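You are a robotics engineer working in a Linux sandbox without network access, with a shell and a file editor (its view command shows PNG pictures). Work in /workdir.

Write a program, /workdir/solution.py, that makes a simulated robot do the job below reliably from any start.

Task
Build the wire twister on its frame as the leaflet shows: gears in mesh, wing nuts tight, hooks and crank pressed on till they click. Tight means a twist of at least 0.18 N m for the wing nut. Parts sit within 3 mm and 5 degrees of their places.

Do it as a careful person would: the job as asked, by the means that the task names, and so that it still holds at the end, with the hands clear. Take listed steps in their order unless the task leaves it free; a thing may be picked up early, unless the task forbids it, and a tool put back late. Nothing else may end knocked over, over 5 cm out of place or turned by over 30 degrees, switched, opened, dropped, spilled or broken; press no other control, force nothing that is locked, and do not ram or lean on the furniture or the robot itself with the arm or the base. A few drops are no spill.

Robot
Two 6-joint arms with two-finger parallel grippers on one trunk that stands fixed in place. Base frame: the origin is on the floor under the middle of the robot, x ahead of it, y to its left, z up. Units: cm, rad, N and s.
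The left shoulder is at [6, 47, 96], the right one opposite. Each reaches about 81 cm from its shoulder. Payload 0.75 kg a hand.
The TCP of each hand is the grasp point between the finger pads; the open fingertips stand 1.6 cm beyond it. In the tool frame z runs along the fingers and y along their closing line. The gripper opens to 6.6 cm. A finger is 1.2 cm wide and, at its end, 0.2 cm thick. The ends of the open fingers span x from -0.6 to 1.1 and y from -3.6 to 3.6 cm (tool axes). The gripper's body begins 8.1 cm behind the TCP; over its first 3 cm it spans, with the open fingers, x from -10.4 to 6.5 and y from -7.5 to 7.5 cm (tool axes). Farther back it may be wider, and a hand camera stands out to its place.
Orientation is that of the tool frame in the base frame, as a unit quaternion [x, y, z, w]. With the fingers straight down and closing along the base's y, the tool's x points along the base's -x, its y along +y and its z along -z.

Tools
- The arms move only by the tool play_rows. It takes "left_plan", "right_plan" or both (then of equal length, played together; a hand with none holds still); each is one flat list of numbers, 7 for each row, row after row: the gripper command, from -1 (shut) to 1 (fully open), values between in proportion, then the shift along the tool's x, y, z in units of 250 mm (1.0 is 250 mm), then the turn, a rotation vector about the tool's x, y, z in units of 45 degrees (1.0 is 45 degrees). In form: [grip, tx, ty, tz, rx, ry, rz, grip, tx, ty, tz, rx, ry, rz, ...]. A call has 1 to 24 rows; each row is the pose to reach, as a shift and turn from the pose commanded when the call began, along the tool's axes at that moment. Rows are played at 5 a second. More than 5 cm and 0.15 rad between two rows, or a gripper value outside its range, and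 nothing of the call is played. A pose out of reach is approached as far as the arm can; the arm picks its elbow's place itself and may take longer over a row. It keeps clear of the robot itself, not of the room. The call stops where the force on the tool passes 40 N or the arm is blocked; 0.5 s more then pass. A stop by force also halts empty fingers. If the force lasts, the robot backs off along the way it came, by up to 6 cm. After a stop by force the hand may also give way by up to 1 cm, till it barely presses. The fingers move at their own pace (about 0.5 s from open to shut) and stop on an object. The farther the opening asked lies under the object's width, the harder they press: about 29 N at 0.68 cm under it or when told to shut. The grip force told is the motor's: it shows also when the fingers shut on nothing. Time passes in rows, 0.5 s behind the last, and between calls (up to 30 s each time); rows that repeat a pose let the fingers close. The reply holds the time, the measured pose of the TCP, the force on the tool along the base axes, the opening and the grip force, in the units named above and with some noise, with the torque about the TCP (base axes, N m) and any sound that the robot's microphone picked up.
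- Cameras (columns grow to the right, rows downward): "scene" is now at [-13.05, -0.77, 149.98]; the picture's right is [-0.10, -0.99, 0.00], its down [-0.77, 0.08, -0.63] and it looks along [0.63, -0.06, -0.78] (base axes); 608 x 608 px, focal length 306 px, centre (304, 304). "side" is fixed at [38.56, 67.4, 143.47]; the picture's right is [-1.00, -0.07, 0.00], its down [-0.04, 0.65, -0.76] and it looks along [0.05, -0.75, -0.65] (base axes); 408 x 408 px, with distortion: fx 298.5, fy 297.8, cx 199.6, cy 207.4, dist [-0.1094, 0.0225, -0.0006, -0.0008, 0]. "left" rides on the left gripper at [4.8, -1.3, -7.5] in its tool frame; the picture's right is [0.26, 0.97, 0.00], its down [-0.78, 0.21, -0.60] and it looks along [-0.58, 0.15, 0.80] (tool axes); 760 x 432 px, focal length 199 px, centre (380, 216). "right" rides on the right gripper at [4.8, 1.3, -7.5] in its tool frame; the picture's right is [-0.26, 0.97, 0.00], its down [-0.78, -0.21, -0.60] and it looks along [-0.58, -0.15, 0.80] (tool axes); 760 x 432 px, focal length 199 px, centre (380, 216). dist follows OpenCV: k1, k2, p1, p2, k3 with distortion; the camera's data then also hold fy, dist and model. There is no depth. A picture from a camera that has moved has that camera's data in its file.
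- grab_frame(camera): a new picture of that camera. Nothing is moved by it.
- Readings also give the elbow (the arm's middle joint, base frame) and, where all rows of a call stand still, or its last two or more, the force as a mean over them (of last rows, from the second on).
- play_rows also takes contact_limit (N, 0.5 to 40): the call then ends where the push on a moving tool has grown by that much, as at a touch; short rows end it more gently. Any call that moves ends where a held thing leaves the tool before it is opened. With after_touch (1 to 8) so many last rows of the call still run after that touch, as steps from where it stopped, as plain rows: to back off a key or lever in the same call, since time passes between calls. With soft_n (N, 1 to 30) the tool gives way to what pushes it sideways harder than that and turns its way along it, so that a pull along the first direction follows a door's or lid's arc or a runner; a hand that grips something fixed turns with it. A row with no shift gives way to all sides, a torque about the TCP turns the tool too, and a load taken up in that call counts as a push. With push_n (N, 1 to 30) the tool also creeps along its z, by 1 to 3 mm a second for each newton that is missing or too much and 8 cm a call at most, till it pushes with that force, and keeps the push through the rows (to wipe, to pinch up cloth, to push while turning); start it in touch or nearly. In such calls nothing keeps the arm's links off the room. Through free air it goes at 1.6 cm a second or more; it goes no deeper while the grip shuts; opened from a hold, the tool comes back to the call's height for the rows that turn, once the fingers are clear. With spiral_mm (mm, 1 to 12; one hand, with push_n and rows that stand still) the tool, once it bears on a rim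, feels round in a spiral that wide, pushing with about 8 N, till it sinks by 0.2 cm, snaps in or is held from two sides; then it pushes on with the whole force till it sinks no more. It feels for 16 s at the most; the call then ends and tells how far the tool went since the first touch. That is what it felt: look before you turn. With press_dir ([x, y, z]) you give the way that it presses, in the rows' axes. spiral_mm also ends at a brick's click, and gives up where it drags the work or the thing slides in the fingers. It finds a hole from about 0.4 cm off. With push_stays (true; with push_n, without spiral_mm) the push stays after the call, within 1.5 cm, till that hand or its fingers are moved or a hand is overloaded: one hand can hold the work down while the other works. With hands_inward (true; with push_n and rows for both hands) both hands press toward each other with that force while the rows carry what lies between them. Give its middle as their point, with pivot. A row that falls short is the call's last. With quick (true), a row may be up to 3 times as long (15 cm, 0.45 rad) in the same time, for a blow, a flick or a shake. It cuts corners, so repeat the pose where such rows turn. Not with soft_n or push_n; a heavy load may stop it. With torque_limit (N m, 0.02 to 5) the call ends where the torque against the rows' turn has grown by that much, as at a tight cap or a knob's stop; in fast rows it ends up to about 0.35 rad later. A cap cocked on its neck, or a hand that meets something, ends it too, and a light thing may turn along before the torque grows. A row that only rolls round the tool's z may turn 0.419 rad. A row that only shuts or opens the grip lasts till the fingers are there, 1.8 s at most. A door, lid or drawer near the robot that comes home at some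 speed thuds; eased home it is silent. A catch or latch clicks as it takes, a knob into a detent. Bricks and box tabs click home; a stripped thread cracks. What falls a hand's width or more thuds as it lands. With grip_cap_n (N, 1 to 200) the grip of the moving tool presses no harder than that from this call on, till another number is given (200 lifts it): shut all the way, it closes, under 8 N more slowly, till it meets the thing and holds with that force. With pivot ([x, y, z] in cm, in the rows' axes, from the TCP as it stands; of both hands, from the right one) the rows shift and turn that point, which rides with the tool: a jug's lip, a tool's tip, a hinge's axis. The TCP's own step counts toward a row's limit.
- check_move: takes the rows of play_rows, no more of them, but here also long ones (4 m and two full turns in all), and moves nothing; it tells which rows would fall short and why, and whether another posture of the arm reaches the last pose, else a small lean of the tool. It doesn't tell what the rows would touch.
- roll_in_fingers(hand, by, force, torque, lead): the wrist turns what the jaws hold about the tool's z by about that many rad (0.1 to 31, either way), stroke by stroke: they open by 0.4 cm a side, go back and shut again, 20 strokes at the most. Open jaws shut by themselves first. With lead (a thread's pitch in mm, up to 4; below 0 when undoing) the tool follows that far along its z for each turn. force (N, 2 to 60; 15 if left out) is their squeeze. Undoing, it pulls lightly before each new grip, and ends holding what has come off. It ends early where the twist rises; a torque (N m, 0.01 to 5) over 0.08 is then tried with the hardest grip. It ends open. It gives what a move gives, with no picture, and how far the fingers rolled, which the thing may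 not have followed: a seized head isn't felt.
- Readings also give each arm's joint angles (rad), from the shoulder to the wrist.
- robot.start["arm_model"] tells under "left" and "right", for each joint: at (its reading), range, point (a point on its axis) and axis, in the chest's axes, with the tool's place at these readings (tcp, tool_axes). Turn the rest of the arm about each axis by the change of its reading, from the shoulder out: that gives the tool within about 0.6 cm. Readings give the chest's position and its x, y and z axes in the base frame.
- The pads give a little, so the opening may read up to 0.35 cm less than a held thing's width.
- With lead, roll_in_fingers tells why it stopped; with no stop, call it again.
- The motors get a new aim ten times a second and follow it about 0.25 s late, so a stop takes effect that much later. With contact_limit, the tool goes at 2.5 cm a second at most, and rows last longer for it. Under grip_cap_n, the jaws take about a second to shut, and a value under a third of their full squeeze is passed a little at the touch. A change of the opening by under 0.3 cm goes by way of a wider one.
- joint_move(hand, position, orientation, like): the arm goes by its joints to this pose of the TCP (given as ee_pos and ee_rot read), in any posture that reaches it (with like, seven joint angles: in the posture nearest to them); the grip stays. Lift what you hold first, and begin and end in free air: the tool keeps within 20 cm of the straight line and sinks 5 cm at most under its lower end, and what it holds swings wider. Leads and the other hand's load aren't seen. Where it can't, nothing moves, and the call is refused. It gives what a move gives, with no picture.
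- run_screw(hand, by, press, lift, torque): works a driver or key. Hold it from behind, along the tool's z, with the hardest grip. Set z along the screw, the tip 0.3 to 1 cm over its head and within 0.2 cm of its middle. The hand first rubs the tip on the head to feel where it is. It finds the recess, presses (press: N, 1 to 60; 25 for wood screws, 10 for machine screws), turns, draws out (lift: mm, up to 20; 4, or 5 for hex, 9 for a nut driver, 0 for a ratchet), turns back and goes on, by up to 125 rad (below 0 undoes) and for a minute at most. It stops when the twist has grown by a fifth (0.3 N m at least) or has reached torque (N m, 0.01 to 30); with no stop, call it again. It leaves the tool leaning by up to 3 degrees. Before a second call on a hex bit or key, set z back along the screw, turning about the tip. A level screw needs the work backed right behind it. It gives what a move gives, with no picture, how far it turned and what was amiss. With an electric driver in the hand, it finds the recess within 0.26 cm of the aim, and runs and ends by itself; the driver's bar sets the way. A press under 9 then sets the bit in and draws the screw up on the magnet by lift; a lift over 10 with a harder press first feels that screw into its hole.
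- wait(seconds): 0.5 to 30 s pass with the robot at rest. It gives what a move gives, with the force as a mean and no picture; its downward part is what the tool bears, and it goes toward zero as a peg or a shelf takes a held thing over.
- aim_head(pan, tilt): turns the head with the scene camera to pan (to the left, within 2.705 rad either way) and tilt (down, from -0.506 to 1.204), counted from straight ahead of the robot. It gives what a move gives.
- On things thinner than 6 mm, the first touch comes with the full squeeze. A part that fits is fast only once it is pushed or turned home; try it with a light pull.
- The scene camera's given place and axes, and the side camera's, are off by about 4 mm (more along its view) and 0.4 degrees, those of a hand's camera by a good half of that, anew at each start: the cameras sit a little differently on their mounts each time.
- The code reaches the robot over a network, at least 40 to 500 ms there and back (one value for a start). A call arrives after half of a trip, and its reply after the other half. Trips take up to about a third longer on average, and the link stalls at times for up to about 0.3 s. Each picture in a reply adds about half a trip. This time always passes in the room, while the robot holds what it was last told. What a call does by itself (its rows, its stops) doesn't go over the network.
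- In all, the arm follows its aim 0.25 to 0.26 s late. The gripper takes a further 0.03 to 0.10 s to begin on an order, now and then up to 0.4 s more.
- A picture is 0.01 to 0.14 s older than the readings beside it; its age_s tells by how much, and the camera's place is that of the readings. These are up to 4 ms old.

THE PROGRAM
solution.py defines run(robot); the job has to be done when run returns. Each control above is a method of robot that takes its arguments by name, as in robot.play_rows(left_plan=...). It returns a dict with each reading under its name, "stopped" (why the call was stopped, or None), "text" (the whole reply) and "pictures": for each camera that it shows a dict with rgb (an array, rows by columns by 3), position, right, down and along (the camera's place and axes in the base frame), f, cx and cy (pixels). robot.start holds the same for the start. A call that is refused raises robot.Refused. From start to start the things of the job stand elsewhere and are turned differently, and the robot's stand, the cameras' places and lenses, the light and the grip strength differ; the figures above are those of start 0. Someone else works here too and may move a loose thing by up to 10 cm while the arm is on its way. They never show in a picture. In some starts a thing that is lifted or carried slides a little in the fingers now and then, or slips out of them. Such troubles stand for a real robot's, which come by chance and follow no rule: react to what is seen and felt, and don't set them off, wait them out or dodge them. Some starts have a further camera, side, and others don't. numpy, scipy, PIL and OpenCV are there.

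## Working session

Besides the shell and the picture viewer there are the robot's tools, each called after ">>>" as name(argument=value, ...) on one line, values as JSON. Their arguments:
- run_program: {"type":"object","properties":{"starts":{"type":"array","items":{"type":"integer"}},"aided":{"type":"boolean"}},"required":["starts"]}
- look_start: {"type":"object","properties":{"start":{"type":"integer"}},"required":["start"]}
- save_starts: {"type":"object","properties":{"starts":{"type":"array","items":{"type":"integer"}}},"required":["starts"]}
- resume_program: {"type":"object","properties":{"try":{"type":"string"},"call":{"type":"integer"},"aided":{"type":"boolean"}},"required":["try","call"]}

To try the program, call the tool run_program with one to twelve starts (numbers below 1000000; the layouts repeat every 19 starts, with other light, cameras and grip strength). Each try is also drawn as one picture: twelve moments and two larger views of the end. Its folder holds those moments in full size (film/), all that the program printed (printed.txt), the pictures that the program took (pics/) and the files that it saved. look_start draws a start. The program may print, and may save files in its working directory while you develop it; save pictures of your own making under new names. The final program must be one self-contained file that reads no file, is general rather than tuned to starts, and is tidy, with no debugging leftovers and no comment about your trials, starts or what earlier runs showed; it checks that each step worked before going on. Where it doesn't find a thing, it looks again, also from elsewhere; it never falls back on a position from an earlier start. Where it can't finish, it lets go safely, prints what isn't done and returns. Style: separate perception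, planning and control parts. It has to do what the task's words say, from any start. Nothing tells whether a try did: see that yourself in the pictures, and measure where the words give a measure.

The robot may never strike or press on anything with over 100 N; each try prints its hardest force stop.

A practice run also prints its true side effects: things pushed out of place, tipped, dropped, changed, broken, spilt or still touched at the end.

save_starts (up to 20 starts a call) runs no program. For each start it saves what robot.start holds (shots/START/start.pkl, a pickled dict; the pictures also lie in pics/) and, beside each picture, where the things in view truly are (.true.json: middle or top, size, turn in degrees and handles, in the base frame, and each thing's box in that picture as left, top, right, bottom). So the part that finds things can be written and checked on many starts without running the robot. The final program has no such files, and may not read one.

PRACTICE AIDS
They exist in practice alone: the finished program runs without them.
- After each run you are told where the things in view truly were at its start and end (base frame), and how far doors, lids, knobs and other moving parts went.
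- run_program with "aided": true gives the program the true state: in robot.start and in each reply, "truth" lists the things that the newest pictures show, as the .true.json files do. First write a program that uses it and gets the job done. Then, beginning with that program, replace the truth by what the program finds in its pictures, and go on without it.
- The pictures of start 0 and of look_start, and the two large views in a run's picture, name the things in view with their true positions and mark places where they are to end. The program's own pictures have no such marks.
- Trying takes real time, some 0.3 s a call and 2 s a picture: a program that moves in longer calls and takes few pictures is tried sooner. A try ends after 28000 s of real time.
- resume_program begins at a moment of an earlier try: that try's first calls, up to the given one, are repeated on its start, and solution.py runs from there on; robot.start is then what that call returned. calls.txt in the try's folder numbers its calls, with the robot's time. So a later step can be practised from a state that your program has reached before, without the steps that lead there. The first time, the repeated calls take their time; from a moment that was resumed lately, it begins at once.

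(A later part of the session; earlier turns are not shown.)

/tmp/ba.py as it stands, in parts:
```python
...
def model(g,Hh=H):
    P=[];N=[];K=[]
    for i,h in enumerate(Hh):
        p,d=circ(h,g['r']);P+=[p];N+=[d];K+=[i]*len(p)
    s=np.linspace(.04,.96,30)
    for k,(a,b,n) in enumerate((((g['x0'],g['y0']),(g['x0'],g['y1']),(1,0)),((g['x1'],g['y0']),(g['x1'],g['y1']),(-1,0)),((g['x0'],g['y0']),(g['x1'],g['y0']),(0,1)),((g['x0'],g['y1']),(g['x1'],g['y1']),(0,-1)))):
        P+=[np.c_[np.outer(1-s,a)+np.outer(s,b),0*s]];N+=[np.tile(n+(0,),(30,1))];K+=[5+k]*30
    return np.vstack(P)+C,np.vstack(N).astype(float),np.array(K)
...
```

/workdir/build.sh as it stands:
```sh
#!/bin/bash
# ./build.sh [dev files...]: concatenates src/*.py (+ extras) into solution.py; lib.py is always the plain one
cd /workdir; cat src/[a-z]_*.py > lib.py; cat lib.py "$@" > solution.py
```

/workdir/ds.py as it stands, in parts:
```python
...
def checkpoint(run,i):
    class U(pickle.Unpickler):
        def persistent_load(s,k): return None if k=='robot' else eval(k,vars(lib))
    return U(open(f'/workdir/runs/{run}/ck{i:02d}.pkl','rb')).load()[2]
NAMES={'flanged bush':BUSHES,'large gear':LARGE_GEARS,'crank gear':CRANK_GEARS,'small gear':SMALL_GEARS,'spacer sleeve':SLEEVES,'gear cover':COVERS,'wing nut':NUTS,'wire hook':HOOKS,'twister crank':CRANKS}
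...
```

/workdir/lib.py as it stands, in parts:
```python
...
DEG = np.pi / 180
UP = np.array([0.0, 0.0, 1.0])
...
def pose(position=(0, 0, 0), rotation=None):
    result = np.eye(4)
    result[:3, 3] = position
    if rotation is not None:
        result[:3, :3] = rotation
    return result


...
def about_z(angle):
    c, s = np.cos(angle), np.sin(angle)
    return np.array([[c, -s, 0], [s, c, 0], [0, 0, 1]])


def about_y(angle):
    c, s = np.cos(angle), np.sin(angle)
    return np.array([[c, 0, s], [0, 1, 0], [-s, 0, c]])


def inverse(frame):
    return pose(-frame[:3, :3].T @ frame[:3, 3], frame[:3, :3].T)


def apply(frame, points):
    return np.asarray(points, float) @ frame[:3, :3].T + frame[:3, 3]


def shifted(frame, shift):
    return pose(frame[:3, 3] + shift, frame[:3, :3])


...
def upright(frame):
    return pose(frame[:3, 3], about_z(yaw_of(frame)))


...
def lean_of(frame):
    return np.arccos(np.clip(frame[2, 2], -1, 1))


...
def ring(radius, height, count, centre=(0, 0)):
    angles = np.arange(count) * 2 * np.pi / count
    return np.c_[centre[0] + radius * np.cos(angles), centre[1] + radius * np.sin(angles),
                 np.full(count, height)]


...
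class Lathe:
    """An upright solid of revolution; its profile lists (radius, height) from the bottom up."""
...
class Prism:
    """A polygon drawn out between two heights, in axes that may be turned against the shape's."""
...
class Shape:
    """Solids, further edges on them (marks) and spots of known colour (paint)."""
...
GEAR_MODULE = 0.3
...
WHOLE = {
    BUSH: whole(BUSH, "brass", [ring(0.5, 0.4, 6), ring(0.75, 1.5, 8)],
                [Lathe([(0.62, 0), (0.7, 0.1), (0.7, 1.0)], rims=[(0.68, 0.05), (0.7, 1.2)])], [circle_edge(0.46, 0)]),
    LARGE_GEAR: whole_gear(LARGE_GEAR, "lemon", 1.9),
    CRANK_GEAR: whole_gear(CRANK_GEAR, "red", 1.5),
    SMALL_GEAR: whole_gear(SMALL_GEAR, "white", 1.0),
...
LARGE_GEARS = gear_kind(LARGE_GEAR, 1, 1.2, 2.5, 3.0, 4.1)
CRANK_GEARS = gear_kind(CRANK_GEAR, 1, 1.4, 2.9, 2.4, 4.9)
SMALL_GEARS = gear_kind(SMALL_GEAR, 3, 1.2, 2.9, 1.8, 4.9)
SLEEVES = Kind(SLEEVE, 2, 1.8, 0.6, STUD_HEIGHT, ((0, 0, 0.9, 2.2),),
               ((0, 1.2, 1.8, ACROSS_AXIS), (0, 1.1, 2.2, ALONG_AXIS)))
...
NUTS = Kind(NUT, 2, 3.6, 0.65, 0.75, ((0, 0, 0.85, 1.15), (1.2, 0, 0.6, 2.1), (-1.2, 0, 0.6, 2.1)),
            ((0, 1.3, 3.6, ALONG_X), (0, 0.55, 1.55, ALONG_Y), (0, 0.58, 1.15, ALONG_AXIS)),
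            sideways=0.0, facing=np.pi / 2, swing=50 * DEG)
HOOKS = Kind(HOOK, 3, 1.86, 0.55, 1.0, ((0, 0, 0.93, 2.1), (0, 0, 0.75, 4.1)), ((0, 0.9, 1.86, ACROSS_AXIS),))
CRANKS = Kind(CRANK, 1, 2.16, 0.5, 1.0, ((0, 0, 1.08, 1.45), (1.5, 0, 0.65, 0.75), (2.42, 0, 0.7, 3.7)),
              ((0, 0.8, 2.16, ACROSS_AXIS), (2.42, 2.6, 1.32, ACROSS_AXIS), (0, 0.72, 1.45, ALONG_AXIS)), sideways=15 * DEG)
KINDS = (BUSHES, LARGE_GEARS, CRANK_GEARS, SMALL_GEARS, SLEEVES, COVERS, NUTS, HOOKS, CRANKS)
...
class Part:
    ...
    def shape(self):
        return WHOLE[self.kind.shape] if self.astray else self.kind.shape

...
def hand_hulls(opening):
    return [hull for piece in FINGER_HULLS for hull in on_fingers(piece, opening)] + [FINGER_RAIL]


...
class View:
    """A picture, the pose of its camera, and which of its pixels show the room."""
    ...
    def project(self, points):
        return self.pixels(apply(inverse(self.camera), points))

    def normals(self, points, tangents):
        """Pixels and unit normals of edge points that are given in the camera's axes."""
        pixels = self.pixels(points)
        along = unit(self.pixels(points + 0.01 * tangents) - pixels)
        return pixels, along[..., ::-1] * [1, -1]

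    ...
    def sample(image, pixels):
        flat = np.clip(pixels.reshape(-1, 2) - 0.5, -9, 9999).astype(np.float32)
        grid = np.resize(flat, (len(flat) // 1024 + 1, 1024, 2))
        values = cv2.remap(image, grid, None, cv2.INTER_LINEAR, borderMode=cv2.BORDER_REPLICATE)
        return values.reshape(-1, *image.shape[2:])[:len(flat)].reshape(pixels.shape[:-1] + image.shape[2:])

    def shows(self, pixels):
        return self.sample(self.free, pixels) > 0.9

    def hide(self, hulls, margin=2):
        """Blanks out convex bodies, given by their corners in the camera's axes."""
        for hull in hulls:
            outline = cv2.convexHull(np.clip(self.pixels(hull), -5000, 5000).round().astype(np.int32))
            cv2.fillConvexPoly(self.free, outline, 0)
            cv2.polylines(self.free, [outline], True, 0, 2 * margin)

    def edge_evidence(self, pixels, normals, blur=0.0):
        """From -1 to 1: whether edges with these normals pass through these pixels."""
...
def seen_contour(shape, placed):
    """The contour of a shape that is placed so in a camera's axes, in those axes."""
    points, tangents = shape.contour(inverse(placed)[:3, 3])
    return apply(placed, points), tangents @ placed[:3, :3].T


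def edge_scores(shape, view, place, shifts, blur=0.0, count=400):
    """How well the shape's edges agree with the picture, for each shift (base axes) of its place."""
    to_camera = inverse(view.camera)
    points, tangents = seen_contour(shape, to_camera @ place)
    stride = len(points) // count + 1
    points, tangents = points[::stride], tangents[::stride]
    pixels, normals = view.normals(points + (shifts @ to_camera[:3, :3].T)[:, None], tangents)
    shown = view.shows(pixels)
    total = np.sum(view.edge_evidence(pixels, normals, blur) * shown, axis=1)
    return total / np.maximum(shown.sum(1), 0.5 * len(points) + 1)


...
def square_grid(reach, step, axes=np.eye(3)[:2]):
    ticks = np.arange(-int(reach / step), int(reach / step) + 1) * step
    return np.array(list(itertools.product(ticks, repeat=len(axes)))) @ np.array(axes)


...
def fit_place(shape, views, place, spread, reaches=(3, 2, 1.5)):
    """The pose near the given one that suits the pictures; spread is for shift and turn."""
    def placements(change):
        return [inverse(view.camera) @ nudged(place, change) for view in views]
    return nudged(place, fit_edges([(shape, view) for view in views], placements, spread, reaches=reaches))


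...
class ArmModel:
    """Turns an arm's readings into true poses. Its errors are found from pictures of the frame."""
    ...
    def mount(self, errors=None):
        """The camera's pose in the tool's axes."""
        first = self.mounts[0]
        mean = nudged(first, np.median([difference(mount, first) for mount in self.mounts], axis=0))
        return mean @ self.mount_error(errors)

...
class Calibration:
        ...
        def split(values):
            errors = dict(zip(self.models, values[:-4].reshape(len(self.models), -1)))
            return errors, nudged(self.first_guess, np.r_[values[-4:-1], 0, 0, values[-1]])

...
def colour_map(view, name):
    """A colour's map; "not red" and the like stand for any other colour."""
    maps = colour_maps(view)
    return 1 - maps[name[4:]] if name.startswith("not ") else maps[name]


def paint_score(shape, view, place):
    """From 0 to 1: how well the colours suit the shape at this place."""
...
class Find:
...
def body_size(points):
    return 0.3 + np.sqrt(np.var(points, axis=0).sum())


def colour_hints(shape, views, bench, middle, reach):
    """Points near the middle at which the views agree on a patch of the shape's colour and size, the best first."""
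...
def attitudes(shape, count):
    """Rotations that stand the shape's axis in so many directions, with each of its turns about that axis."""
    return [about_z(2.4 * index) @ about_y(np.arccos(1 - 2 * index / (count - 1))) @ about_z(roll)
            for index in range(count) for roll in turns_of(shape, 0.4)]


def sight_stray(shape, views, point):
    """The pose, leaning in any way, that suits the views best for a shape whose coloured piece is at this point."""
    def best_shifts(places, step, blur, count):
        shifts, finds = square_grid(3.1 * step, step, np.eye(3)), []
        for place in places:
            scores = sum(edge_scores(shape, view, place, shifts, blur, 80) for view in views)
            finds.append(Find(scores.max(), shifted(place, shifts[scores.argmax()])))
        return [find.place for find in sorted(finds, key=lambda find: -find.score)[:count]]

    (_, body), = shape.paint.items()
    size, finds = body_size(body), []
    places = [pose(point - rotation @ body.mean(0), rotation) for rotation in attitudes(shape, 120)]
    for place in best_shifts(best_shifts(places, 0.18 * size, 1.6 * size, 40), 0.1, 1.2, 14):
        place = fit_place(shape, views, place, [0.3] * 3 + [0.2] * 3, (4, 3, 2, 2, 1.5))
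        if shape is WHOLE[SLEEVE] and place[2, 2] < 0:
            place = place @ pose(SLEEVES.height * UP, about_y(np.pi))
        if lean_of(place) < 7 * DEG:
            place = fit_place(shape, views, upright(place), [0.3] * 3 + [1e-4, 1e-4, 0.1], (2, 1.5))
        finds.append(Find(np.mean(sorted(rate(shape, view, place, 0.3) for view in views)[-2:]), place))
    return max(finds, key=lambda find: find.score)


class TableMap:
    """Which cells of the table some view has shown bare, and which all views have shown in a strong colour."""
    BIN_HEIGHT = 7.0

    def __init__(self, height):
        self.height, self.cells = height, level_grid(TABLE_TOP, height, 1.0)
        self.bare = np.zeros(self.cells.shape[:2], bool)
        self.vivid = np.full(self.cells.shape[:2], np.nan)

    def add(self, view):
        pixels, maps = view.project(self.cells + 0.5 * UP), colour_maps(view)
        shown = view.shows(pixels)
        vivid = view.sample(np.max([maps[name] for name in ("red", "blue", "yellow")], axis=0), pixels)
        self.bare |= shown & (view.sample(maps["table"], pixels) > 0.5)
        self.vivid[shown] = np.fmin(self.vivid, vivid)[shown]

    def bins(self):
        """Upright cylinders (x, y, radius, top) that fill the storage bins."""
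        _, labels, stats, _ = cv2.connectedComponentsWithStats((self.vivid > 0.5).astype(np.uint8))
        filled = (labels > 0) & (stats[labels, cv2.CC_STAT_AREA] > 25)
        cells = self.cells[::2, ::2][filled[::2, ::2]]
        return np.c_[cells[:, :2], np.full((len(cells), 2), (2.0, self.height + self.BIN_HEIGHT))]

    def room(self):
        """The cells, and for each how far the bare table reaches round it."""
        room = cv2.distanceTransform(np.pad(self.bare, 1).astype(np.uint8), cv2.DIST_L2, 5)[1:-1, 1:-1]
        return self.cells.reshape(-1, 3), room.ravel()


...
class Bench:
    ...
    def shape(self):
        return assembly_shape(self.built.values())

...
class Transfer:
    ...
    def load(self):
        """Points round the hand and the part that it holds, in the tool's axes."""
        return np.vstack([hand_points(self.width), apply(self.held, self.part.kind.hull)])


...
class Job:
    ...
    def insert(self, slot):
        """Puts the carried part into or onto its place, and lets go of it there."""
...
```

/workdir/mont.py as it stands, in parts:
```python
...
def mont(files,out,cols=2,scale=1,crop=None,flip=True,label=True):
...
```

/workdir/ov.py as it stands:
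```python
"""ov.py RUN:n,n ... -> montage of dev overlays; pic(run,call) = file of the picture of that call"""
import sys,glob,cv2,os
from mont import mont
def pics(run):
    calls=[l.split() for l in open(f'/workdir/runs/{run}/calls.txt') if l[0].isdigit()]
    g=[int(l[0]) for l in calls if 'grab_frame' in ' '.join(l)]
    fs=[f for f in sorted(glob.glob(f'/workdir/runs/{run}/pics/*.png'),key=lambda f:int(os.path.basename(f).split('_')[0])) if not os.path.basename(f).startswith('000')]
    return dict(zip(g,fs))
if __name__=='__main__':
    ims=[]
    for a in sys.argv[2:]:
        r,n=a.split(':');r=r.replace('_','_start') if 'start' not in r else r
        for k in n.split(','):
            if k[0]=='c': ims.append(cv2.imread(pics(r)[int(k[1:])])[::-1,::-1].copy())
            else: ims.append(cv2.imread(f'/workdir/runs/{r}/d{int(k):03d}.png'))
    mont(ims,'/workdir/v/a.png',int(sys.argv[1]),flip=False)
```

View /workdir/v/a.png

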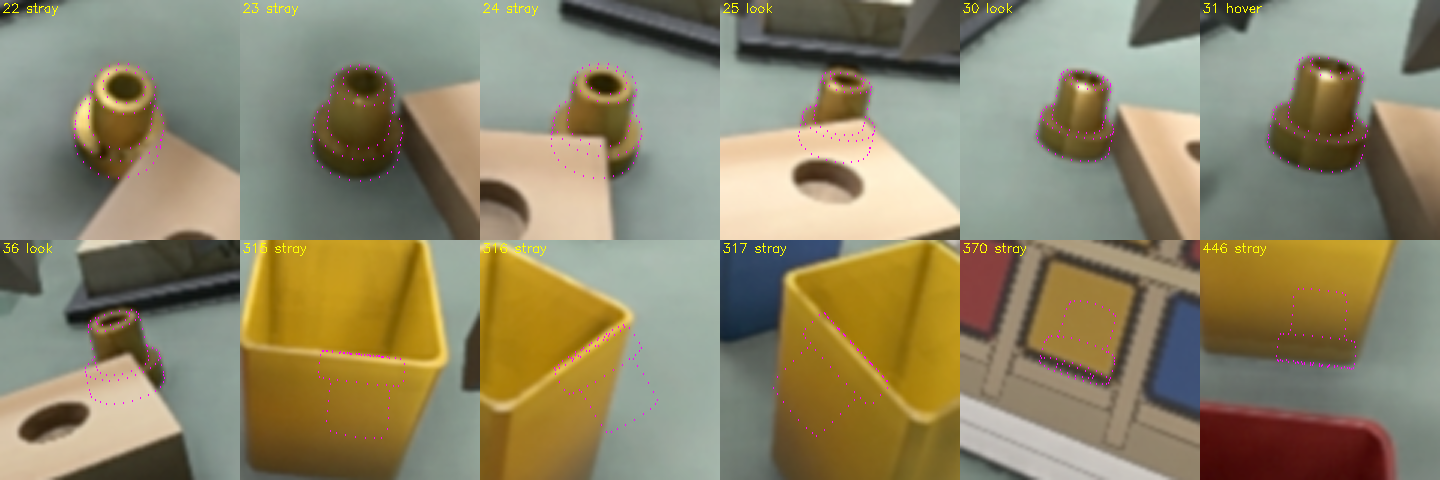

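```bash
cd /workdir && cat src/b_shapes.py | sed -n 60,135p && cat > dx.py <<'E'
"""examine events of dev runs 036/037: views, fits, truth"""
from ds import *
from ov import pics
import lib
SH={k.shape.name:k for k in KINDS}
def events(run):
    d=pickle.load(open(f'/workdir/runs/{run}/dev.pkl','rb'));P=pics(run);M={}
    for s,(e,m) in d['models'].items(): M[s]=ArmModel(s);M[s].errors=e;M[s].mounts=m
    ck=checkpoint(run,1)
    for s in M: M[s].mounts=ck['hands'][s].model.mounts
    def view(s):
        f=P[s['call']];p=json.load(open(f[:-3]+'json'));p['rgb']=cv2.imread(f)[...,::-1];v=View(p,s['camera']);v.raw=p['rgb']
        v.hide([apply(inverse(M[s['side']].mount()),h) for h in hand_hulls(s['opening'])]);return v
    fits=[]
    for s in d['shots']:
        if s['tag']!='stray': continue
        if fits and np.array_equal(fits[-1]['place'],s['place']) and s['call']>fits[-1]['shots'][-1]['call']: fits[-1]['shots'].append(s)
        else: fits.append(dict(place=s['place'],shots=[s],kind=SH[s['shape']],n=s['n']))
    out=[];cks=sorted(int(f[-6:-4]) for f in glob.glob(f'/workdir/runs/{run}/ck*.pkl'))
    ckc={int(l.split()[2]):int(l.split()[0][1:]) for l in open(f'/workdir/runs/{run}/log.txt') if ' CHECKPOINT' in l}
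    for f in fits:
        c=f['shots'][-1]['call']
        if not out or out[-1]['call']!=c:
            T=[]
            for n,t in d['truth']:
                if c-8<=n<=c: T+=[e for e in t if 'centre' in e and NAMES.get(e['name']) is f['kind'] and not any(e['centre']==o['centre'] for o in T)]
            out.append(dict(run=run,call=c,kind=f['kind'],shots=f['shots'],fits=[],truth=T,view=view,ck=max(i for i in ckc if ckc[i]<=c),models=M))
        out[-1]['fits'].append(f)
    return out
def label(kind,place,T):
    o=apply(place,kind.outline);mid=(o.min(0)+o.max(0))/2
    for t in T:
        lean=lean_of(place)/DEG
        if np.linalg.norm(np.array(t['centre'][:2])-mid[:2])<1.3 and abs(t['centre'][2]-mid[2])<.6 and min(abs(lean-t['tilt']),abs(180-lean-t['tilt']) if kind is SLEEVES else 99)<12: return True
    return False
RUNS=['036_start%d'%i for i in (47,48,49,50)]+['037_start%d'%i for i in (51,52,53,54)]+['035_start41']
if __name__=='__main__':
    for r in RUNS:
        E=events(r);print(r,len(E),sum(len(e['fits']) for e in E),sum(label(f['kind'],f['place'],e['truth']) for e in E for f in e['fits']))
E
python3 dx.py
```

```text
    def contains(self, points):
        local = points @ self.axes
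        cells = np.clip(np.round((local[..., :2] - self.origin) / self.GRID).astype(int),
                        0, np.array(self.mask.shape[::-1]) - 1)
        return (self.mask[cells[..., 1], cells[..., 0]]
                & (local[..., 2] > self.levels[0] + 0.02) & (local[..., 2] < self.levels[1] - 0.02))


class Mounted:
    """A solid set at a place within a greater shape. One that is not drawn only hides others."""

    def __init__(self, solid, place, drawn):
        self.solid, self.place, self.back, self.drawn = solid, place, inverse(place), drawn

    def edges(self):
        return moved_edges(self.solid.edges(), self.place) if self.drawn else []

    def silhouette(self, eye):
        return moved_edges(self.solid.silhouette(apply(self.back, eye)), self.place) if self.drawn else []

    def contains(self, points):
        return self.solid.contains(apply(self.back, points))


def moved_edges(edges, place):
    return [(apply(place, points), tangents @ place[:3, :3].T) for points, tangents in edges]


def circle_edge(radius, height, centre=(0, 0), step=0.22):
    points = ring(radius, height, max(10, int(2 * np.pi * radius / step)), centre)
    return points, unit(np.cross(UP, points - np.r_[centre, height]))


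def line_edge(start, end, step=0.22):
    start, end = np.array(start, float), np.array(end, float)
    count = max(1, round(np.linalg.norm(end - start) / step))
    return (start + np.outer((np.arange(count) + 0.5) / count, end - start),
            np.tile(unit(end - start), (count, 1)))


def rectangle(x0, x1, y0, y1):
    return [(x0, y0), (x1, y0), (x1, y1), (x0, y1)]


class Shape:
    """Solids, further edges on them (marks) and spots of known colour (paint)."""
    SIGHT_STEPS = np.geomspace(0.08, 6, 22)

    def __init__(self, name, solids, marks=(), paint=None, period=0.0, slack=0.65, clarity=0.75, core=None):
        self.name, self.solids, self.marks, self.paint = name, solids, list(marks), paint or {}
        self.period = period  # the turn after which it looks the same; 0 for a round thing
        self.slack = slack  # how far from its origin the middle of its colour may seem to be
        self.clarity = clarity  # the share of its edges and colours that a good picture shows
        self.core = core  # a round piece of it, which can be found before its turn is known
        self.edges = [edge for solid in solids for edge in solid.edges()] + self.marks

    def contains(self, points):
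        inside = np.zeros(points.shape[:-1], bool)
        for solid in self.solids:
            inside |= solid.contains(points)
        return inside

    def in_sight(self, points, eye):
        rays = points[:, None] + unit(eye - points)[:, None] * self.SIGHT_STEPS[:, None]
        return ~self.contains(rays).any(1)

    def contour(self, eye):
        """Points and tangents of the edges that are seen from the eye, all in the shape's axes."""
        edges = self.edges + [edge for solid in self.solids for edge in solid.silhouette(eye)]
        points, tangents = (np.vstack(column) for column in zip(*edges))
        seen = self.in_sight(points, eye)
        seen &= np.abs(np.sum(tangents * unit(eye - points), axis=1)) < 0.97
        return points[seen], tangents[seen]


036_start47 10 13 7
036_start48 23 36 12
036_start49 22 31 13
036_start50 12 12 12
037_start51 23 57 10
037_start52 113 306 13
037_start53 9 19 2
037_start54 33 82 5
035_start41 4 5 2
```

```bash
cd /workdir && cat > /tmp/e1.py <<'E'
import sys;sys.path.insert(0,'/workdir')
from dx import *
rows=[]
for r in RUNS:
    for e in events(r):
        if r.endswith('52') and e['call']>1130: continue
        V=[e['view'](s) for s in e['shots']];shape=WHOLE[e['kind'].shape]
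        for f in e['fits']:
            per=[]
            for v in V:
                px,nm=v.normals(*seen_contour(shape,inverse(v.camera)@f['place']));sh=v.shows(px)
                per.append(dict(ev=v.edge_evidence(px,nm),nm=nm,sh=sh,px=px,paint=paint_score(shape,v,f['place']),
                   tab=v.sample(colour_map(v,'table'),v.project(apply(f['place'],np.c_[np.zeros((8,2)),np.linspace(.2,e['kind'].height-.2 if e['kind'] not in (NUTS,HOOKS,CRANKS) else 1.1,8)])))))
            rows.append(dict(run=r,n=f['n'],kind=e['kind'].shape.name,ok=label(e['kind'],f['place'],e['truth']),per=per,clarity=shape.clarity,has=len(e['truth'])))
pickle.dump(rows,open('/tmp/rows.pkl','wb'))
E
python3 /tmp/e1.py; cat > /tmp/e2.py <<'E'
import pickle,numpy as np
R=pickle.load(open('/tmp/rows.pkl','rb'))
def plain(p): return max(0,(p['ev']*p['sh']).sum()/max(p['sh'].sum(),.5*len(p['sh'])+1))
def bal(p,pw=4,K=6):
    a=np.arange(K)*np.pi/K;w=np.abs(p['nm']@np.array([np.cos(a),np.sin(a)]))**pw
    s=((p['ev']*p['sh'])@w)/np.maximum(p['sh']@w,.5*w.sum(0)+1)
    return s
def S(f,comb):
    def g(r):
        s=np.sort([max(f(p),0)*np.sqrt(max(p['paint'],.3))/r['clarity'] for p in r['per']])
        return comb(s)
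    return g
b2=lambda s:s[-2:].mean(); al=lambda s:s.mean(); mid=lambda s:s[-2]
V={'plain b2':S(plain,b2),'plain all':S(plain,al),'min4 b2':S(lambda p:bal(p).min(),b2),'min4 all':S(lambda p:bal(p).min(),al),'min2 all':S(lambda p:bal(p,2).min(),al),'min8 all':S(lambda p:bal(p,8).min(),al),'min4 mid':S(lambda p:bal(p).min(),mid),'mean8 all':S(lambda p:bal(p,8).mean(),al)}
import sys
for k in sorted({r['kind'] for r in R}):
    print(k,sum(r['ok'] for r in R if r['kind']==k),sum(not r['ok'] for r in R if r['kind']==k))
    for name,g in V.items():
        T=sorted((g(r),r['run'][-2:],r['n']) for r in R if r['kind']==k and r['ok']);F=sorted(((g(r),r['run'][-2:],r['n']) for r in R if r['kind']==k and not r['ok']),reverse=True)
        print('  %-9s T'%name,' '.join('%.2f'%t[0]+(':%s#%d'%t[1:] if name=='min4 all' else '') for t in T[:5]),'| F',' '.join('%.2f'%t[0]+(':%s#%d'%t[1:] if name=='min4 all' else '') for t in F[:6]))
E
python3 /tmp/e2.py | sed 's/0\././g'
```

```text
bush 32 144
  plain b2  T .96 .97 .98 1.00 1.01 | F .84 .82 .75 .72 .71 .71
  plain all T .91 .94 .95 .96 .97 | F .71 .63 .59 .59 .58 .56
  min4 b2   T .84 .86 .88 .91 .92 | F .53 .43 .42 .40 .39 .38
  min4 all  T .73:47#39 .79:48#16 .82:48#44 .87:50#31 .87:50#77 | F .50:52#159 .43:52#142 .40:52#140 .33:52#153 .28:52#150 .25:52#456
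  min2 all  T .79 .86 .87 .89 .90 | F .53 .45 .41 .36 .31 .30
  min8 all  T .63 .63 .76 .81 .82 | F .48 .42 .38 .31 .21 .21
  min4 mid  T .66 .78 .81 .82 .85 | F .47 .34 .26 .24 .23 .17
  mean8 all T .92 .93 .96 .97 .98 | F .60 .49 .48 .46 .45 .44
cover 1 0
  plain b2  T 1.32 | F 
  plain all T 1.27 | F 
  min4 b2   T 1.21 | F 
  min4 all  T 1.15:49#208 | F 
  min2 all  T 1.19 | F 
  min8 all  T 1.12 | F 
  min4 mid  T 1.10 | F 
  mean8 all T 1.26 | F 
crank gear 3 0
  plain b2  T .92 .99 1.12 | F 
  plain all T .84 .88 1.00 | F 
  min4 b2   T .83 .92 1.06 | F 
  min4 all  T .73:47#93 .80:49#98 .92:47#98 | F 
  min2 all  T .78 .85 .94 | F 
  min8 all  T .67 .74 .88 | F 
  min4 mid  T .55 .85 1.05 | F 
  mean8 all T .86 .88 1.01 | F 
large gear 2 3
  plain b2  T 1.19 1.40 | F .59 .44 .41
  plain all T .99 1.31 | F .40 .38 .29
  min4 b2   T 1.15 1.34 | F .07 .01 .00
  min4 all  T .94:41#46 1.26:47#51 | F .05:41#43 .01:41#40 .00:41#37
  min2 all  T .95 1.27 | F .07 .01 .00
  min8 all  T .93 1.25 | F .04 .00 .00
  min4 mid  T 1.15 1.26 | F .00 .00 .00
  mean8 all T .99 1.31 | F .25 .17 .13
sleeve 10 95
  plain b2  T .72 .73 .81 .99 1.01 | F .87 .86 .85 .85 .80 .78
  plain all T .69 .72 .74 .88 .93 | F .64 .62 .60 .60 .59 .59
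  min4 b2   T .64 .65 .70 .89 .92 | F .64 .62 .62 .58 .58 .54
  min4 all  T .63:49#140 .63:49#169 .64:49#187 .78:49#121 .86:54#89 | F .44:54#221 .43:49#152 .43:49#158 .41:49#181 .39:54#286 .36:54#298
  min2 all  T .66 .66 .67 .81 .88 | F .48 .47 .45 .44 .39 .37
  min8 all  T .56 .58 .60 .76 .83 | F .38 .38 .37 .36 .35 .30
  min4 mid  T .60 .64 .67 .77 .86 | F .57 .34 .31 .31 .31 .28
  mean8 all T .69 .73 .75 .88 .93 | F .59 .56 .53 .53 .53 .53
small gear 20 72
  plain b2  T .55 .67 .67 .68 .68 | F 1.25 1.21 1.16 1.12 1.09 1.01
  plain all T .50 .51 .51 .53 .53 | F 1.16 1.15 .77 .75 .72 .67
  min4 b2   T .29 .29 .37 .37 .41 | F 1.12 .41 .39 .36 .30 .28
  min4 all  T .19:51#130 .19:51#133 .25:51#200 .25:51#203 .35:48#129 | F 1.06:53#48 .27:48#104 .27:51#118 .26:51#121 .20:51#113 .19:51#104
  min2 all  T .24 .24 .28 .28 .38 | F 1.09 .29 .28 .28 .23 .22
  min8 all  T .18 .18 .22 .22 .31 | F 1.03 .26 .25 .23 .19 .17
  min4 mid  T .13 .13 .14 .14 .32 | F 1.01 .27 .21 .16 .14 .09
  mean8 all T .44 .44 .46 .46 .57 | F 1.16 .70 .52 .46 .44 .44
wing nut 3 17
  plain b2  T 1.01 1.18 1.29 | F .87 .85 .84 .82 .82 .81
  plain all T .94 1.18 1.27 | F .71 .69 .69 .68 .68 .66
  min4 b2   T .85 1.06 1.16 | F .68 .58 .49 .46 .35 .34
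  min4 all  T .77:49#241 1.05:49#220 1.15:53#133 | F .46:49#247 .39:53#108 .34:53#130 .31:53#143 .23:53#137 .23:53#166
  min2 all  T .83 1.10 1.18 | F .51 .41 .35 .35 .27 .26
  min8 all  T .67 .97 1.11 | F .37 .36 .30 .26 .20 .20
  min4 mid  T .82 1.06 1.15 | F .68 .23 .23 .21 .20 .20
  mean8 all T .91 1.19 1.27 | F .65 .55 .55 .55 .55 .54
```

```bash
cd /workdir && python3 - <<'E'
def sub(f,a,b):
    s=open(f).read(); assert s.count(a)==1,(f,a,s.count(a))
    open(f,'w').write(s.replace(a,b))
d='src/d_vision.py'
sub(d,'''def edge_scores(shape, view, place, shifts, blur=0.0, count=400):
    """How well the shape's edges agree with the picture, for each shift (base axes) of its place."""
    to_camera''','''def edge_support(shape, view, place, shifts, blur, count):
    """For each shift (rows) of the shape's place: its edge points' evidence, whether they are shown, and their normals."""
    to_camera''')
sub(d,'''    total = np.sum(view.edge_evidence(pixels, normals, blur) * shown, axis=1)
    return total / np.maximum(shown.sum(1), 0.5 * len(points) + 1)
''','''    return view.edge_evidence(pixels, normals, blur) * shown, shown, normals


def edge_scores(shape, view, place, shifts, blur=0.0, count=400):
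    """How well the shape's edges agree with the picture, for each shift (base axes) of its place."""
    evidence, shown, _ = edge_support(shape, view, place, shifts, blur, count)
    return evidence.sum(1) / np.maximum(shown.sum(1), 0.5 * shown.shape[1] + 1)


def all_round_scores(shape, view, place, shifts, blur=0.0, count=400):
    """The same for the edges of each of six directions (columns), so that one long edge cannot pass for the shape."""
    evidence, shown, normals = edge_support(shape, view, place, shifts, blur, count)
    weights = (normals[len(shifts) // 2] @ ring(1, 0, 12)[:6, :2].T) ** 4
    return evidence @ weights / np.maximum(shown @ weights, 0.5 * weights.sum(0) + 1)
''')
f='src/f_search.py'
s=open(f).read();a=s.index('def sight_stray(');b=s.index('class TableMap')
s=s[:a]+'''def rate_stray(shape, views, place):
    """About 1 where all views show the shape at this place."""
    return np.mean([max(all_round_scores(shape, view, place, np.zeros((1, 3))).min(), 0)
                    * np.sqrt(max(paint_score(shape, view, place), 0.3)) for view in views]) / shape.clarity


def sight_stray(kind, views, point, table):
    """The pose, leaning in any way, that suits the views best for a part whose coloured piece is near this point."""
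    def best_shifts(places, shifts, blur, count):
        finds = []
        for place in places:
            allowed = shifts[shifts[:, 2] >= min(table - 0.3 - Part(kind, place).bottom, shifts[:, 2].max())]
            scores = sum(all_round_scores(shape, view, place, allowed, blur, 80) for view in views)
            scores = scores.mean(1) + WORST * scores.min(1)
            finds.append(Find(scores.max(), shifted(place, allowed[scores.argmax()])))
        return [find.place for find in sorted(finds, key=lambda find: -find.score)[:count]]

    shape, cube = WHOLE[kind.shape], square_grid(3.1, 1, np.eye(3))
    (_, body), = shape.paint.items()
    size, finds = body_size(body), []
    places = [pose(point - rotation @ body.mean(0), rotation) for rotation in attitudes(shape, 120)]
    places = best_shifts(places, 0.18 * size * np.vstack([cube, cube - 7 * UP]), 1.6 * size, 40)
    for place in best_shifts(places, 0.1 * cube, 1.2, 14):
        place = fit_place(shape, views, place, [0.3] * 3 + [0.2] * 3, (4, 3, 2, 2, 1.5))
        if kind is SLEEVES and place[2, 2] < 0:
            place = place @ pose(kind.height * UP, about_y(np.pi))
        if lean_of(place) < 7 * DEG:
            place = fit_place(shape, views, upright(place), [0.3] * 3 + [1e-4, 1e-4, 0.1], (2, 1.5))
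        finds.append(Find(rate_stray(shape, views, place), place))
    return max(finds, key=lambda find: find.score)

WORST = 1.0

'''+s[b:]
open(f,'w').write(s)
E
./build.sh dev.py; cat > /tmp/e3.py <<'E'
import sys;sys.path.insert(0,'/workdir')
from dx import *
import lib
half=int(sys.argv[1]);KS=sys.argv[2].split(',');n=0;ims=[]
for a in sys.argv[3:]: exec(a,vars(lib))
for r in RUNS:
    seen=[]
    for e in events(r):
        k=e['kind']
        if k.shape.name.split()[0] not in KS: continue
        near=[t for t in e['truth'] if any(np.linalg.norm(np.array(t['centre'][:2])-f['place'][:2,3])<3.2 for f in e['fits']) and (t['tilt']>0 or any(label(k,f['place'],[t]) for f in e['fits']))]
        if not near or sum(near[0]['centre']==s for s in seen)>=2: continue
        t=near[0];seen.append(t['centre']);n+=1
        if n%2!=half: continue
        V=[e['view'](s) for s in e['shots']];b=checkpoint(r,e['ck'])['bench'];b.loose=[p for p in b.loose if p.kind is not k];t0=time.time()
        H=colour_hints(WHOLE[k.shape],V,b,np.array(t['centre']),1)
        if not H: print(r,e['call'],'no hints');continue
        f=sight_stray(k,V,H[0].place[:3,3],b.table)
        print(r[-2:],e['call'],k.shape.name[:6],t['tilt'],'hint',(H[0].place[:3,3]-t['centre']).round(1),'%.2f'%f.score,'%.0f'%(lean_of(f.place)/DEG),label(k,f.place,[t]),'%.0fs'%(time.time()-t0),flush=True)
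        pickle.dump((r,e['call'],f.place),open('/tmp/fit_%s_%d.pkl'%(r[-2:],e['call']),'wb'))
E
(python3 /tmp/e3.py 0 small > /tmp/o0 2>&1 & python3 /tmp/e3.py 1 small > /tmp/o1 2>&1; wait); cat /tmp/o0 /tmp/o1
```

```text
48 410 small  116 hint [0.5 0.2 1.2] 0.60 116 True 15s
48 505 small  45 hint [ 1.  -0.2  0.2] 0.58 45 True 11s
48 574 small  45 hint [-0.5 -1.  -0. ] 0.29 43 True 17s
48 743 small  45 hint [ 0.8 -0.5  0.2] 0.63 44 True 9s
48 859 small  116 hint [0.5 0.2 1.2] 0.41 120 True 14s
51 421 small  0 hint [-1.  -0.5  0.6] 0.85 0 True 15s
51 644 small  116 hint [ 0.2 -0.2  1.2] 0.45 115 True 14s
47 390 small  0 hint [-0.2 -0.5  0.1] 0.82 0 True 20s
48 447 small  117 hint [-0.5  0.5  0.5] 0.68 117 True 11s
48 567 small  45 hint [ 0.  -0.8 -0.6] 0.50 41 True 16s
48 719 small  44 hint [-0.5  0.  -0. ] 0.64 45 True 15s
48 777 small  116 hint [0.5 0.2 1.2] 0.38 120 True 13s
49 288 small  0 hint [-0.8 -0.2 -0.1] 0.87 0 True 16s
51 587 small  116 hint [ 0.2 -0.2  1.2] 0.46 116 True 14s
```

```bash
cd /workdir && sed -n 1,60p src/b_shapes.py; cat > /tmp/e4.py <<'E'
import sys;sys.path.insert(0,'/workdir')
from dx import *
from mont import mont
ims=[]
for a in sys.argv[1:]:
    r,c,pl=pickle.load(open('/tmp/fit_%s.pkl'%a,'rb'));e=next(e for e in events(r) if e['call']==c);sh=WHOLE[e['kind'].shape]
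    for s in e['shots']:
        v=e['view'](s);uv,nm=v.normals(*seen_contour(sh,inverse(v.camera)@pl));ev=v.edge_evidence(uv,nm);c0=((uv.min(0)+uv.max(0))/2).round().astype(int);h=50;o=c0-h;S=4.5
        im=cv2.copyMakeBorder(np.ascontiguousarray(v.raw[...,::-1]),200,200,200,200,0)[o[1]+200:o[1]+200+2*h,o[0]+200:o[0]+200+2*h]
        im=cv2.resize((255*(im/255.)**1.3).astype('u1'),None,fx=S,fy=S,interpolation=cv2.INTER_CUBIC)
        for p,k in zip(uv,ev): cv2.circle(im,tuple(((p-o)*S).astype(int)),1,(0,200,0) if k>.3 else (0,0,255),-1)
        ims.append(im[::-1,::-1].copy());print(a,all_round_scores(sh,v,pl,np.zeros((1,3))).round(2),round(paint_score(sh,v,pl),2))
mont(ims,'/workdir/v/a.png',3,flip=False)
E
python3 /tmp/e4.py 51_644 48_859 48_505
```

```text
# ======================================================================================
# Geometry: shapes, as far as their edges show in a picture
# ======================================================================================

class Lathe:
    """An upright solid of revolution; its profile lists (radius, height) from the bottom up."""

    def __init__(self, profile, centre=(0, 0), rims=None, step=0.22):
        self.radii, self.heights = np.array(profile, float).T
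        self.centre, self.step = np.array(centre, float), step
        self.rims = profile if rims is None else rims

    def edges(self):
        return [circle_edge(radius, height, self.centre, self.step) for radius, height in self.rims]

    def silhouette(self, eye):
        away = eye[:2] - self.centre
        distance, azimuth = np.linalg.norm(away), np.arctan2(away[1], away[0])
        found = []
        for r0, r1, z0, z1 in zip(self.radii, self.radii[1:], self.heights, self.heights[1:]):
            if z1 - z0 < self.step:
                continue
            cosine = (r0 + (r1 - r0) / (z1 - z0) * (eye[2] - z0)) / max(distance, 1e-6)
            if abs(cosine) < 1:
                for angle in azimuth + np.arccos(cosine) * np.array([-1, 1]):
                    out = np.array([np.cos(angle), np.sin(angle)])
                    found.append(line_edge(np.r_[self.centre + r0 * out, z0],
                                           np.r_[self.centre + r1 * out, z1], self.step))
        return found

    def contains(self, points):
        radius = np.interp(points[..., 2], self.heights, self.radii, left=0, right=0)
        between = (points[..., 2] > self.heights[0] + 0.02) & (points[..., 2] < self.heights[-1] - 0.02)
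        return between & (np.linalg.norm(points[..., :2] - self.centre, axis=-1) < radius - 0.02)


class Prism:
    """A polygon drawn out between two heights, in axes that may be turned against the shape's."""
    GRID = 0.02

    def __init__(self, polygon, bottom, top, axes=np.eye(3), step=0.22, faces=(0, 1), corners=True):
        self.polygon, self.levels = np.array(polygon, float), (bottom, top)
        self.axes, self.step, self.faces, self.corners = axes, step, faces, corners
        self.origin = self.polygon.min(0) - 3 * self.GRID
        cells = np.round((self.polygon - self.origin) / self.GRID).astype(np.int32)
        mask = cv2.fillPoly(np.zeros(cells.max(0)[::-1] + 4, np.uint8), [cells], 1)
        self.mask = cv2.erode(mask, np.ones((3, 3))).astype(bool)

    def edges(self):
        found = []
        for a, b in zip(self.polygon, np.roll(self.polygon, -1, 0)):
            found += [line_edge(np.r_[a, self.levels[face]], np.r_[b, self.levels[face]], self.step)
                      for face in self.faces]
            if self.corners:
                found.append(line_edge(np.r_[a, self.levels[0]], np.r_[a, self.levels[1]], self.step))
        return [(points @ self.axes.T, tangents @ self.axes.T) for points, tangents in found]

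    def silhouette(self, eye):
        return []

51_644 [[0.41 0.41 0.41 0.44 0.44 0.43]] 0.93
51_644 [[0.54 0.36 0.2  0.18 0.21 0.44]] 0.61
51_644 [[0.21 0.3  0.36 0.31 0.2  0.18]] 0.7
48_859 [[0.67 0.75 0.57 0.37 0.37 0.38]] 0.75
48_859 [[0.34 0.3  0.27 0.22 0.26 0.37]] 0.82
48_859 [[0.16 0.36 0.51 0.36 0.12 0.12]] 0.72
48_505 [[0.39 0.32 0.28 0.39 0.58 0.55]] 0.67
48_505 [[0.64 0.62 0.63 0.68 0.7  0.67]] 0.59
48_505 [[0.58 0.21 0.2  0.2  0.51 0.71]] 0.82
```

View /workdir/v/a.png

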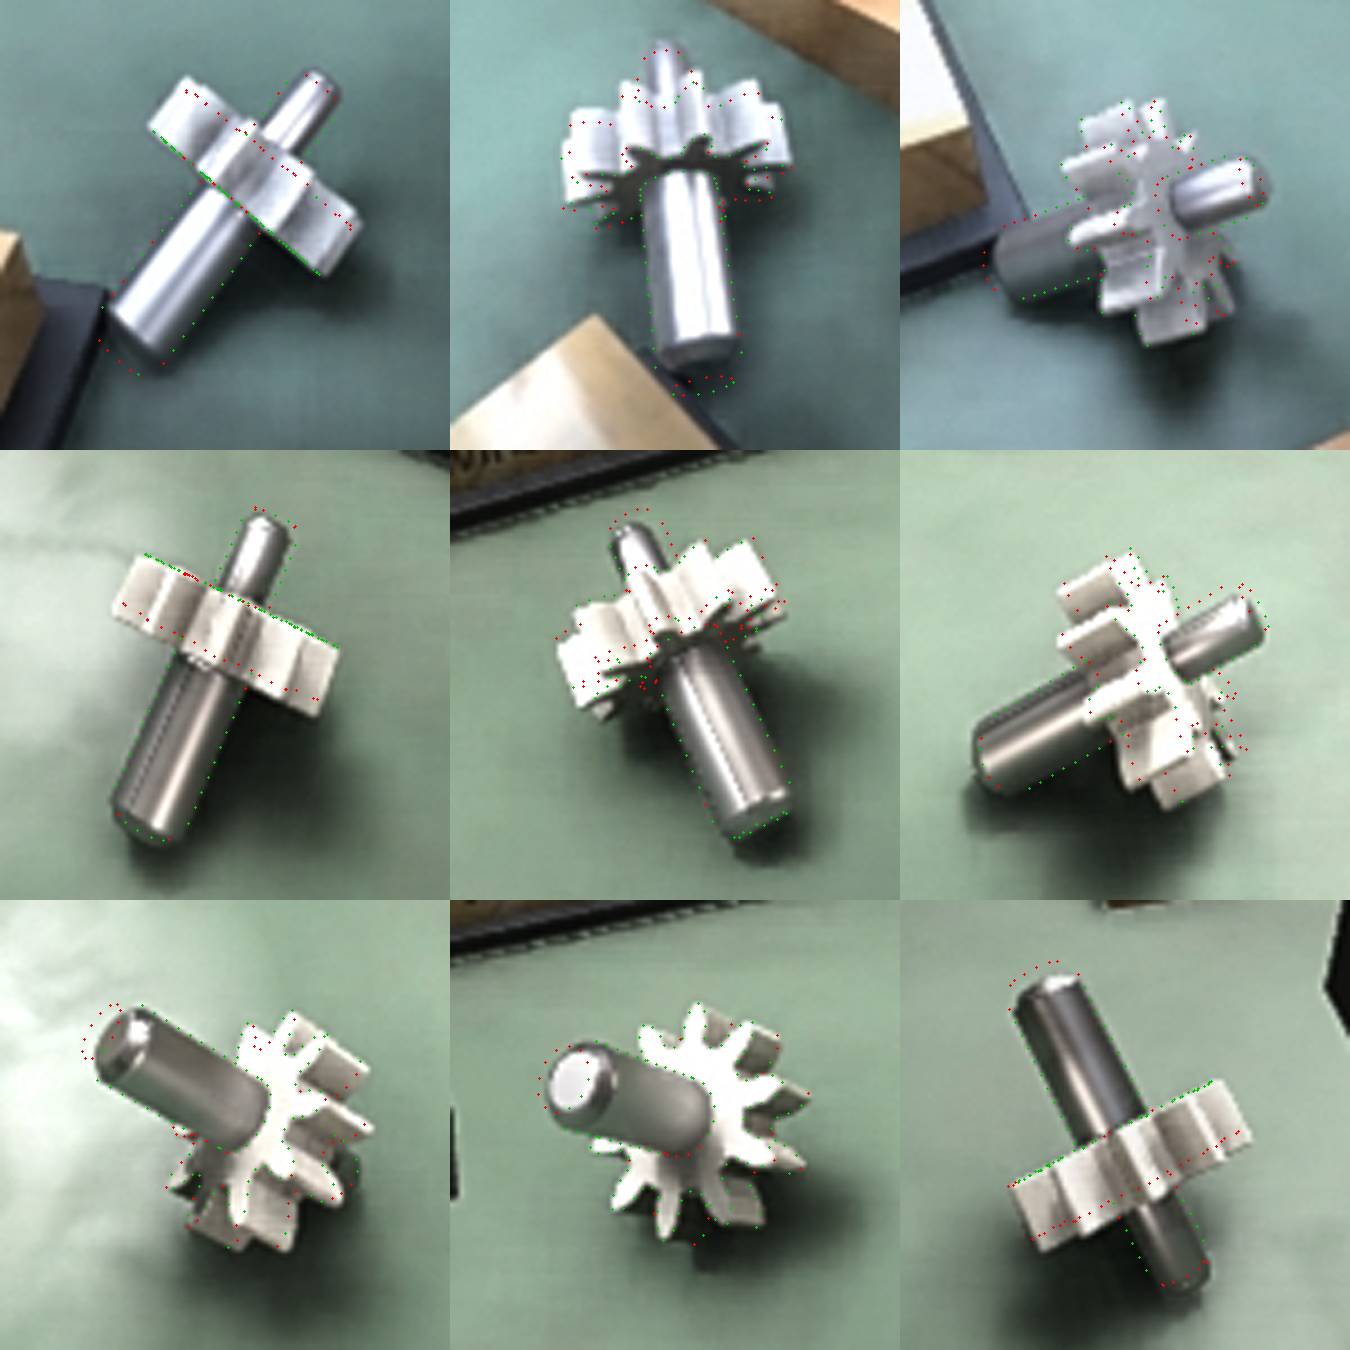

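```bash
cd /workdir && cat > /tmp/e5.py <<'E'
import sys;sys.path.insert(0,'/workdir')
from dx import *
import lib
def make(kind,top,bot,rs,rp,corners,h=0,tip=.3,tw=.09):
    teeth,radius,height={LARGE_GEARS:(18,.6,4.1),CRANK_GEARS:(14,.7,4.9),SMALL_GEARS:(10,.6,4.9)}[kind];radius+=rs;height+=h
    pitch=GEAR_MODULE*teeth/2
    tooth=np.array([(pitch-.38,-.21),(pitch,-.2),(pitch+tip,-tw),(pitch+tip,tw),(pitch,.2),(pitch-.38,.21)])
    outline=np.vstack([tooth@about_z(2*np.pi*k/teeth)[:2,:2].T for k in range(teeth)])
    shaft=Lathe([(radius,top),(radius,height-.2),(radius-.17,height)],rims=[(radius,top),(radius-.17,height)])
    pin=Lathe([(rp-.14,0),(rp,.17),(rp,bot)],rims=[(rp-.11,0),(rp,bot)])
    return Shape('g',[Prism(outline,bot,top,corners=corners),shaft,pin],period=2*np.pi/teeth)
C=[]
for r in RUNS:
    for e in events(r):
        if e['kind'] in (LARGE_GEARS,CRANK_GEARS,SMALL_GEARS):
            f='/tmp/fit_%s_%d.pkl'%(r[-2:],e['call'])
            pl=[pickle.load(open(f,'rb'))[2]] if os.path.exists(f) else [f['place'] for f in e['fits'] if label(e['kind'],f['place'],e['truth']) and e['kind'] is not SMALL_GEARS]
            if pl and label(e['kind'],pl[0],e['truth']): C.append((e['kind'],[e['view'](s) for s in e['shots']],pl[0]))
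print(' '*40,' '.join('%s%3d'%(k.shape.name[0],lean_of(p)/DEG) for k,_,p in C))
for a in [(2.2,1.4,0,.47,0),(2.3,1.4,0,.47,0),(2.4,1.4,0,.47,0),(2.5,1.4,0,.47,0),(2.4,1.3,0,.47,0),(2.4,1.5,0,.47,0),(2.4,1.4,0,.42,0),(2.4,1.4,-.04,.42,0),(2.4,1.4,0,.42,1),(2.4,1.4,0,.42,0,-.1),(2.4,1.4,0,.42,0,0,.25),(2.4,1.4,0,.42,0,0,.3,.05)]:
    S=[]
    for k,V,pl in C:
        sh=make(k,*a);best=0
        for dz in (0,-.2):
            p=fit_place(sh,V,pl@pose(dz*UP),[.3]*3+[.2]*3,(3,2,2,1.5));best=max(best,np.mean([all_round_scores(sh,v,p,np.zeros((1,3))).min() for v in V]))
        S.append(best)
    print('%-34s'%str(a),'%.3f'%np.mean(S),' '.join('%4.0f'%(100*s) for s in S),flush=True)
E
python3 /tmp/e5.py
```

```text
                                         l 27 s  0 c126 c 33 s115 s116 s 44 s 40 s 42 s 45 s 43 s119 s120 s  0 c 34 s  0 s115 s115 l  0
(2.2, 1.4, 0, 0.47, 0)             0.387   65   49   39   50   36   39   37   28   22   32   36   23   22   51   46   50   27   26   56
(2.3, 1.4, 0, 0.47, 0)             0.471   67   58   46   56   39   39   50   40   41   42   52   31   33   59   52   57   37   37   59
(2.4, 1.4, 0, 0.47, 0)             0.501   67   59   44   54   39   38   60   46   45   53   52   48   42   60   50   56   41   41   57
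(2.5, 1.4, 0, 0.47, 0)             0.439   61   51   40   47   38   37   54   38   33   48   44   37   36   55   45   49   35   34   52
(2.4, 1.3, 0, 0.47, 0)             0.448   63   53   37   47   39   38   55   37   36   52   47   35   36   56   47   50   35   35   53
(2.4, 1.5, 0, 0.47, 0)             0.474   67   59   45   56   37   40   53   42   40   43   49   31   32   61   52   57   39   38   59
(2.4, 1.4, 0, 0.42, 0)             0.521   67   59   48   54   44   48   59   47   45   56   55   48   46   60   51   56   45   44   57
(2.4, 1.4, -0.04, 0.42, 0)         0.523   67   59   49   54   43   48   60   47   44   55   56   47   45   61   51   55   47   48   57
(2.4, 1.4, 0, 0.42, 1)             0.444   47   46   42   45   46   49   54   42   46   41   46   46   44   44   40   44   37   43   41
(2.4, 1.4, 0, 0.42, 0, -0.1)       0.511   65   56   48   54   44   48   57   47   42   55   52   48   46   59   49   55   45   44   56
(2.4, 1.4, 0, 0.42, 0, 0, 0.25)    0.527   68   60   48   56   45   47   60   49   45   57   55   49   47   60   52   57   45   44   58
(2.4, 1.4, 0, 0.42, 0, 0, 0.3, 0.05) 0.498   63   55   44   53   42   47   57   45   42   56   53   45   45   56   49   54   45   43   54
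```

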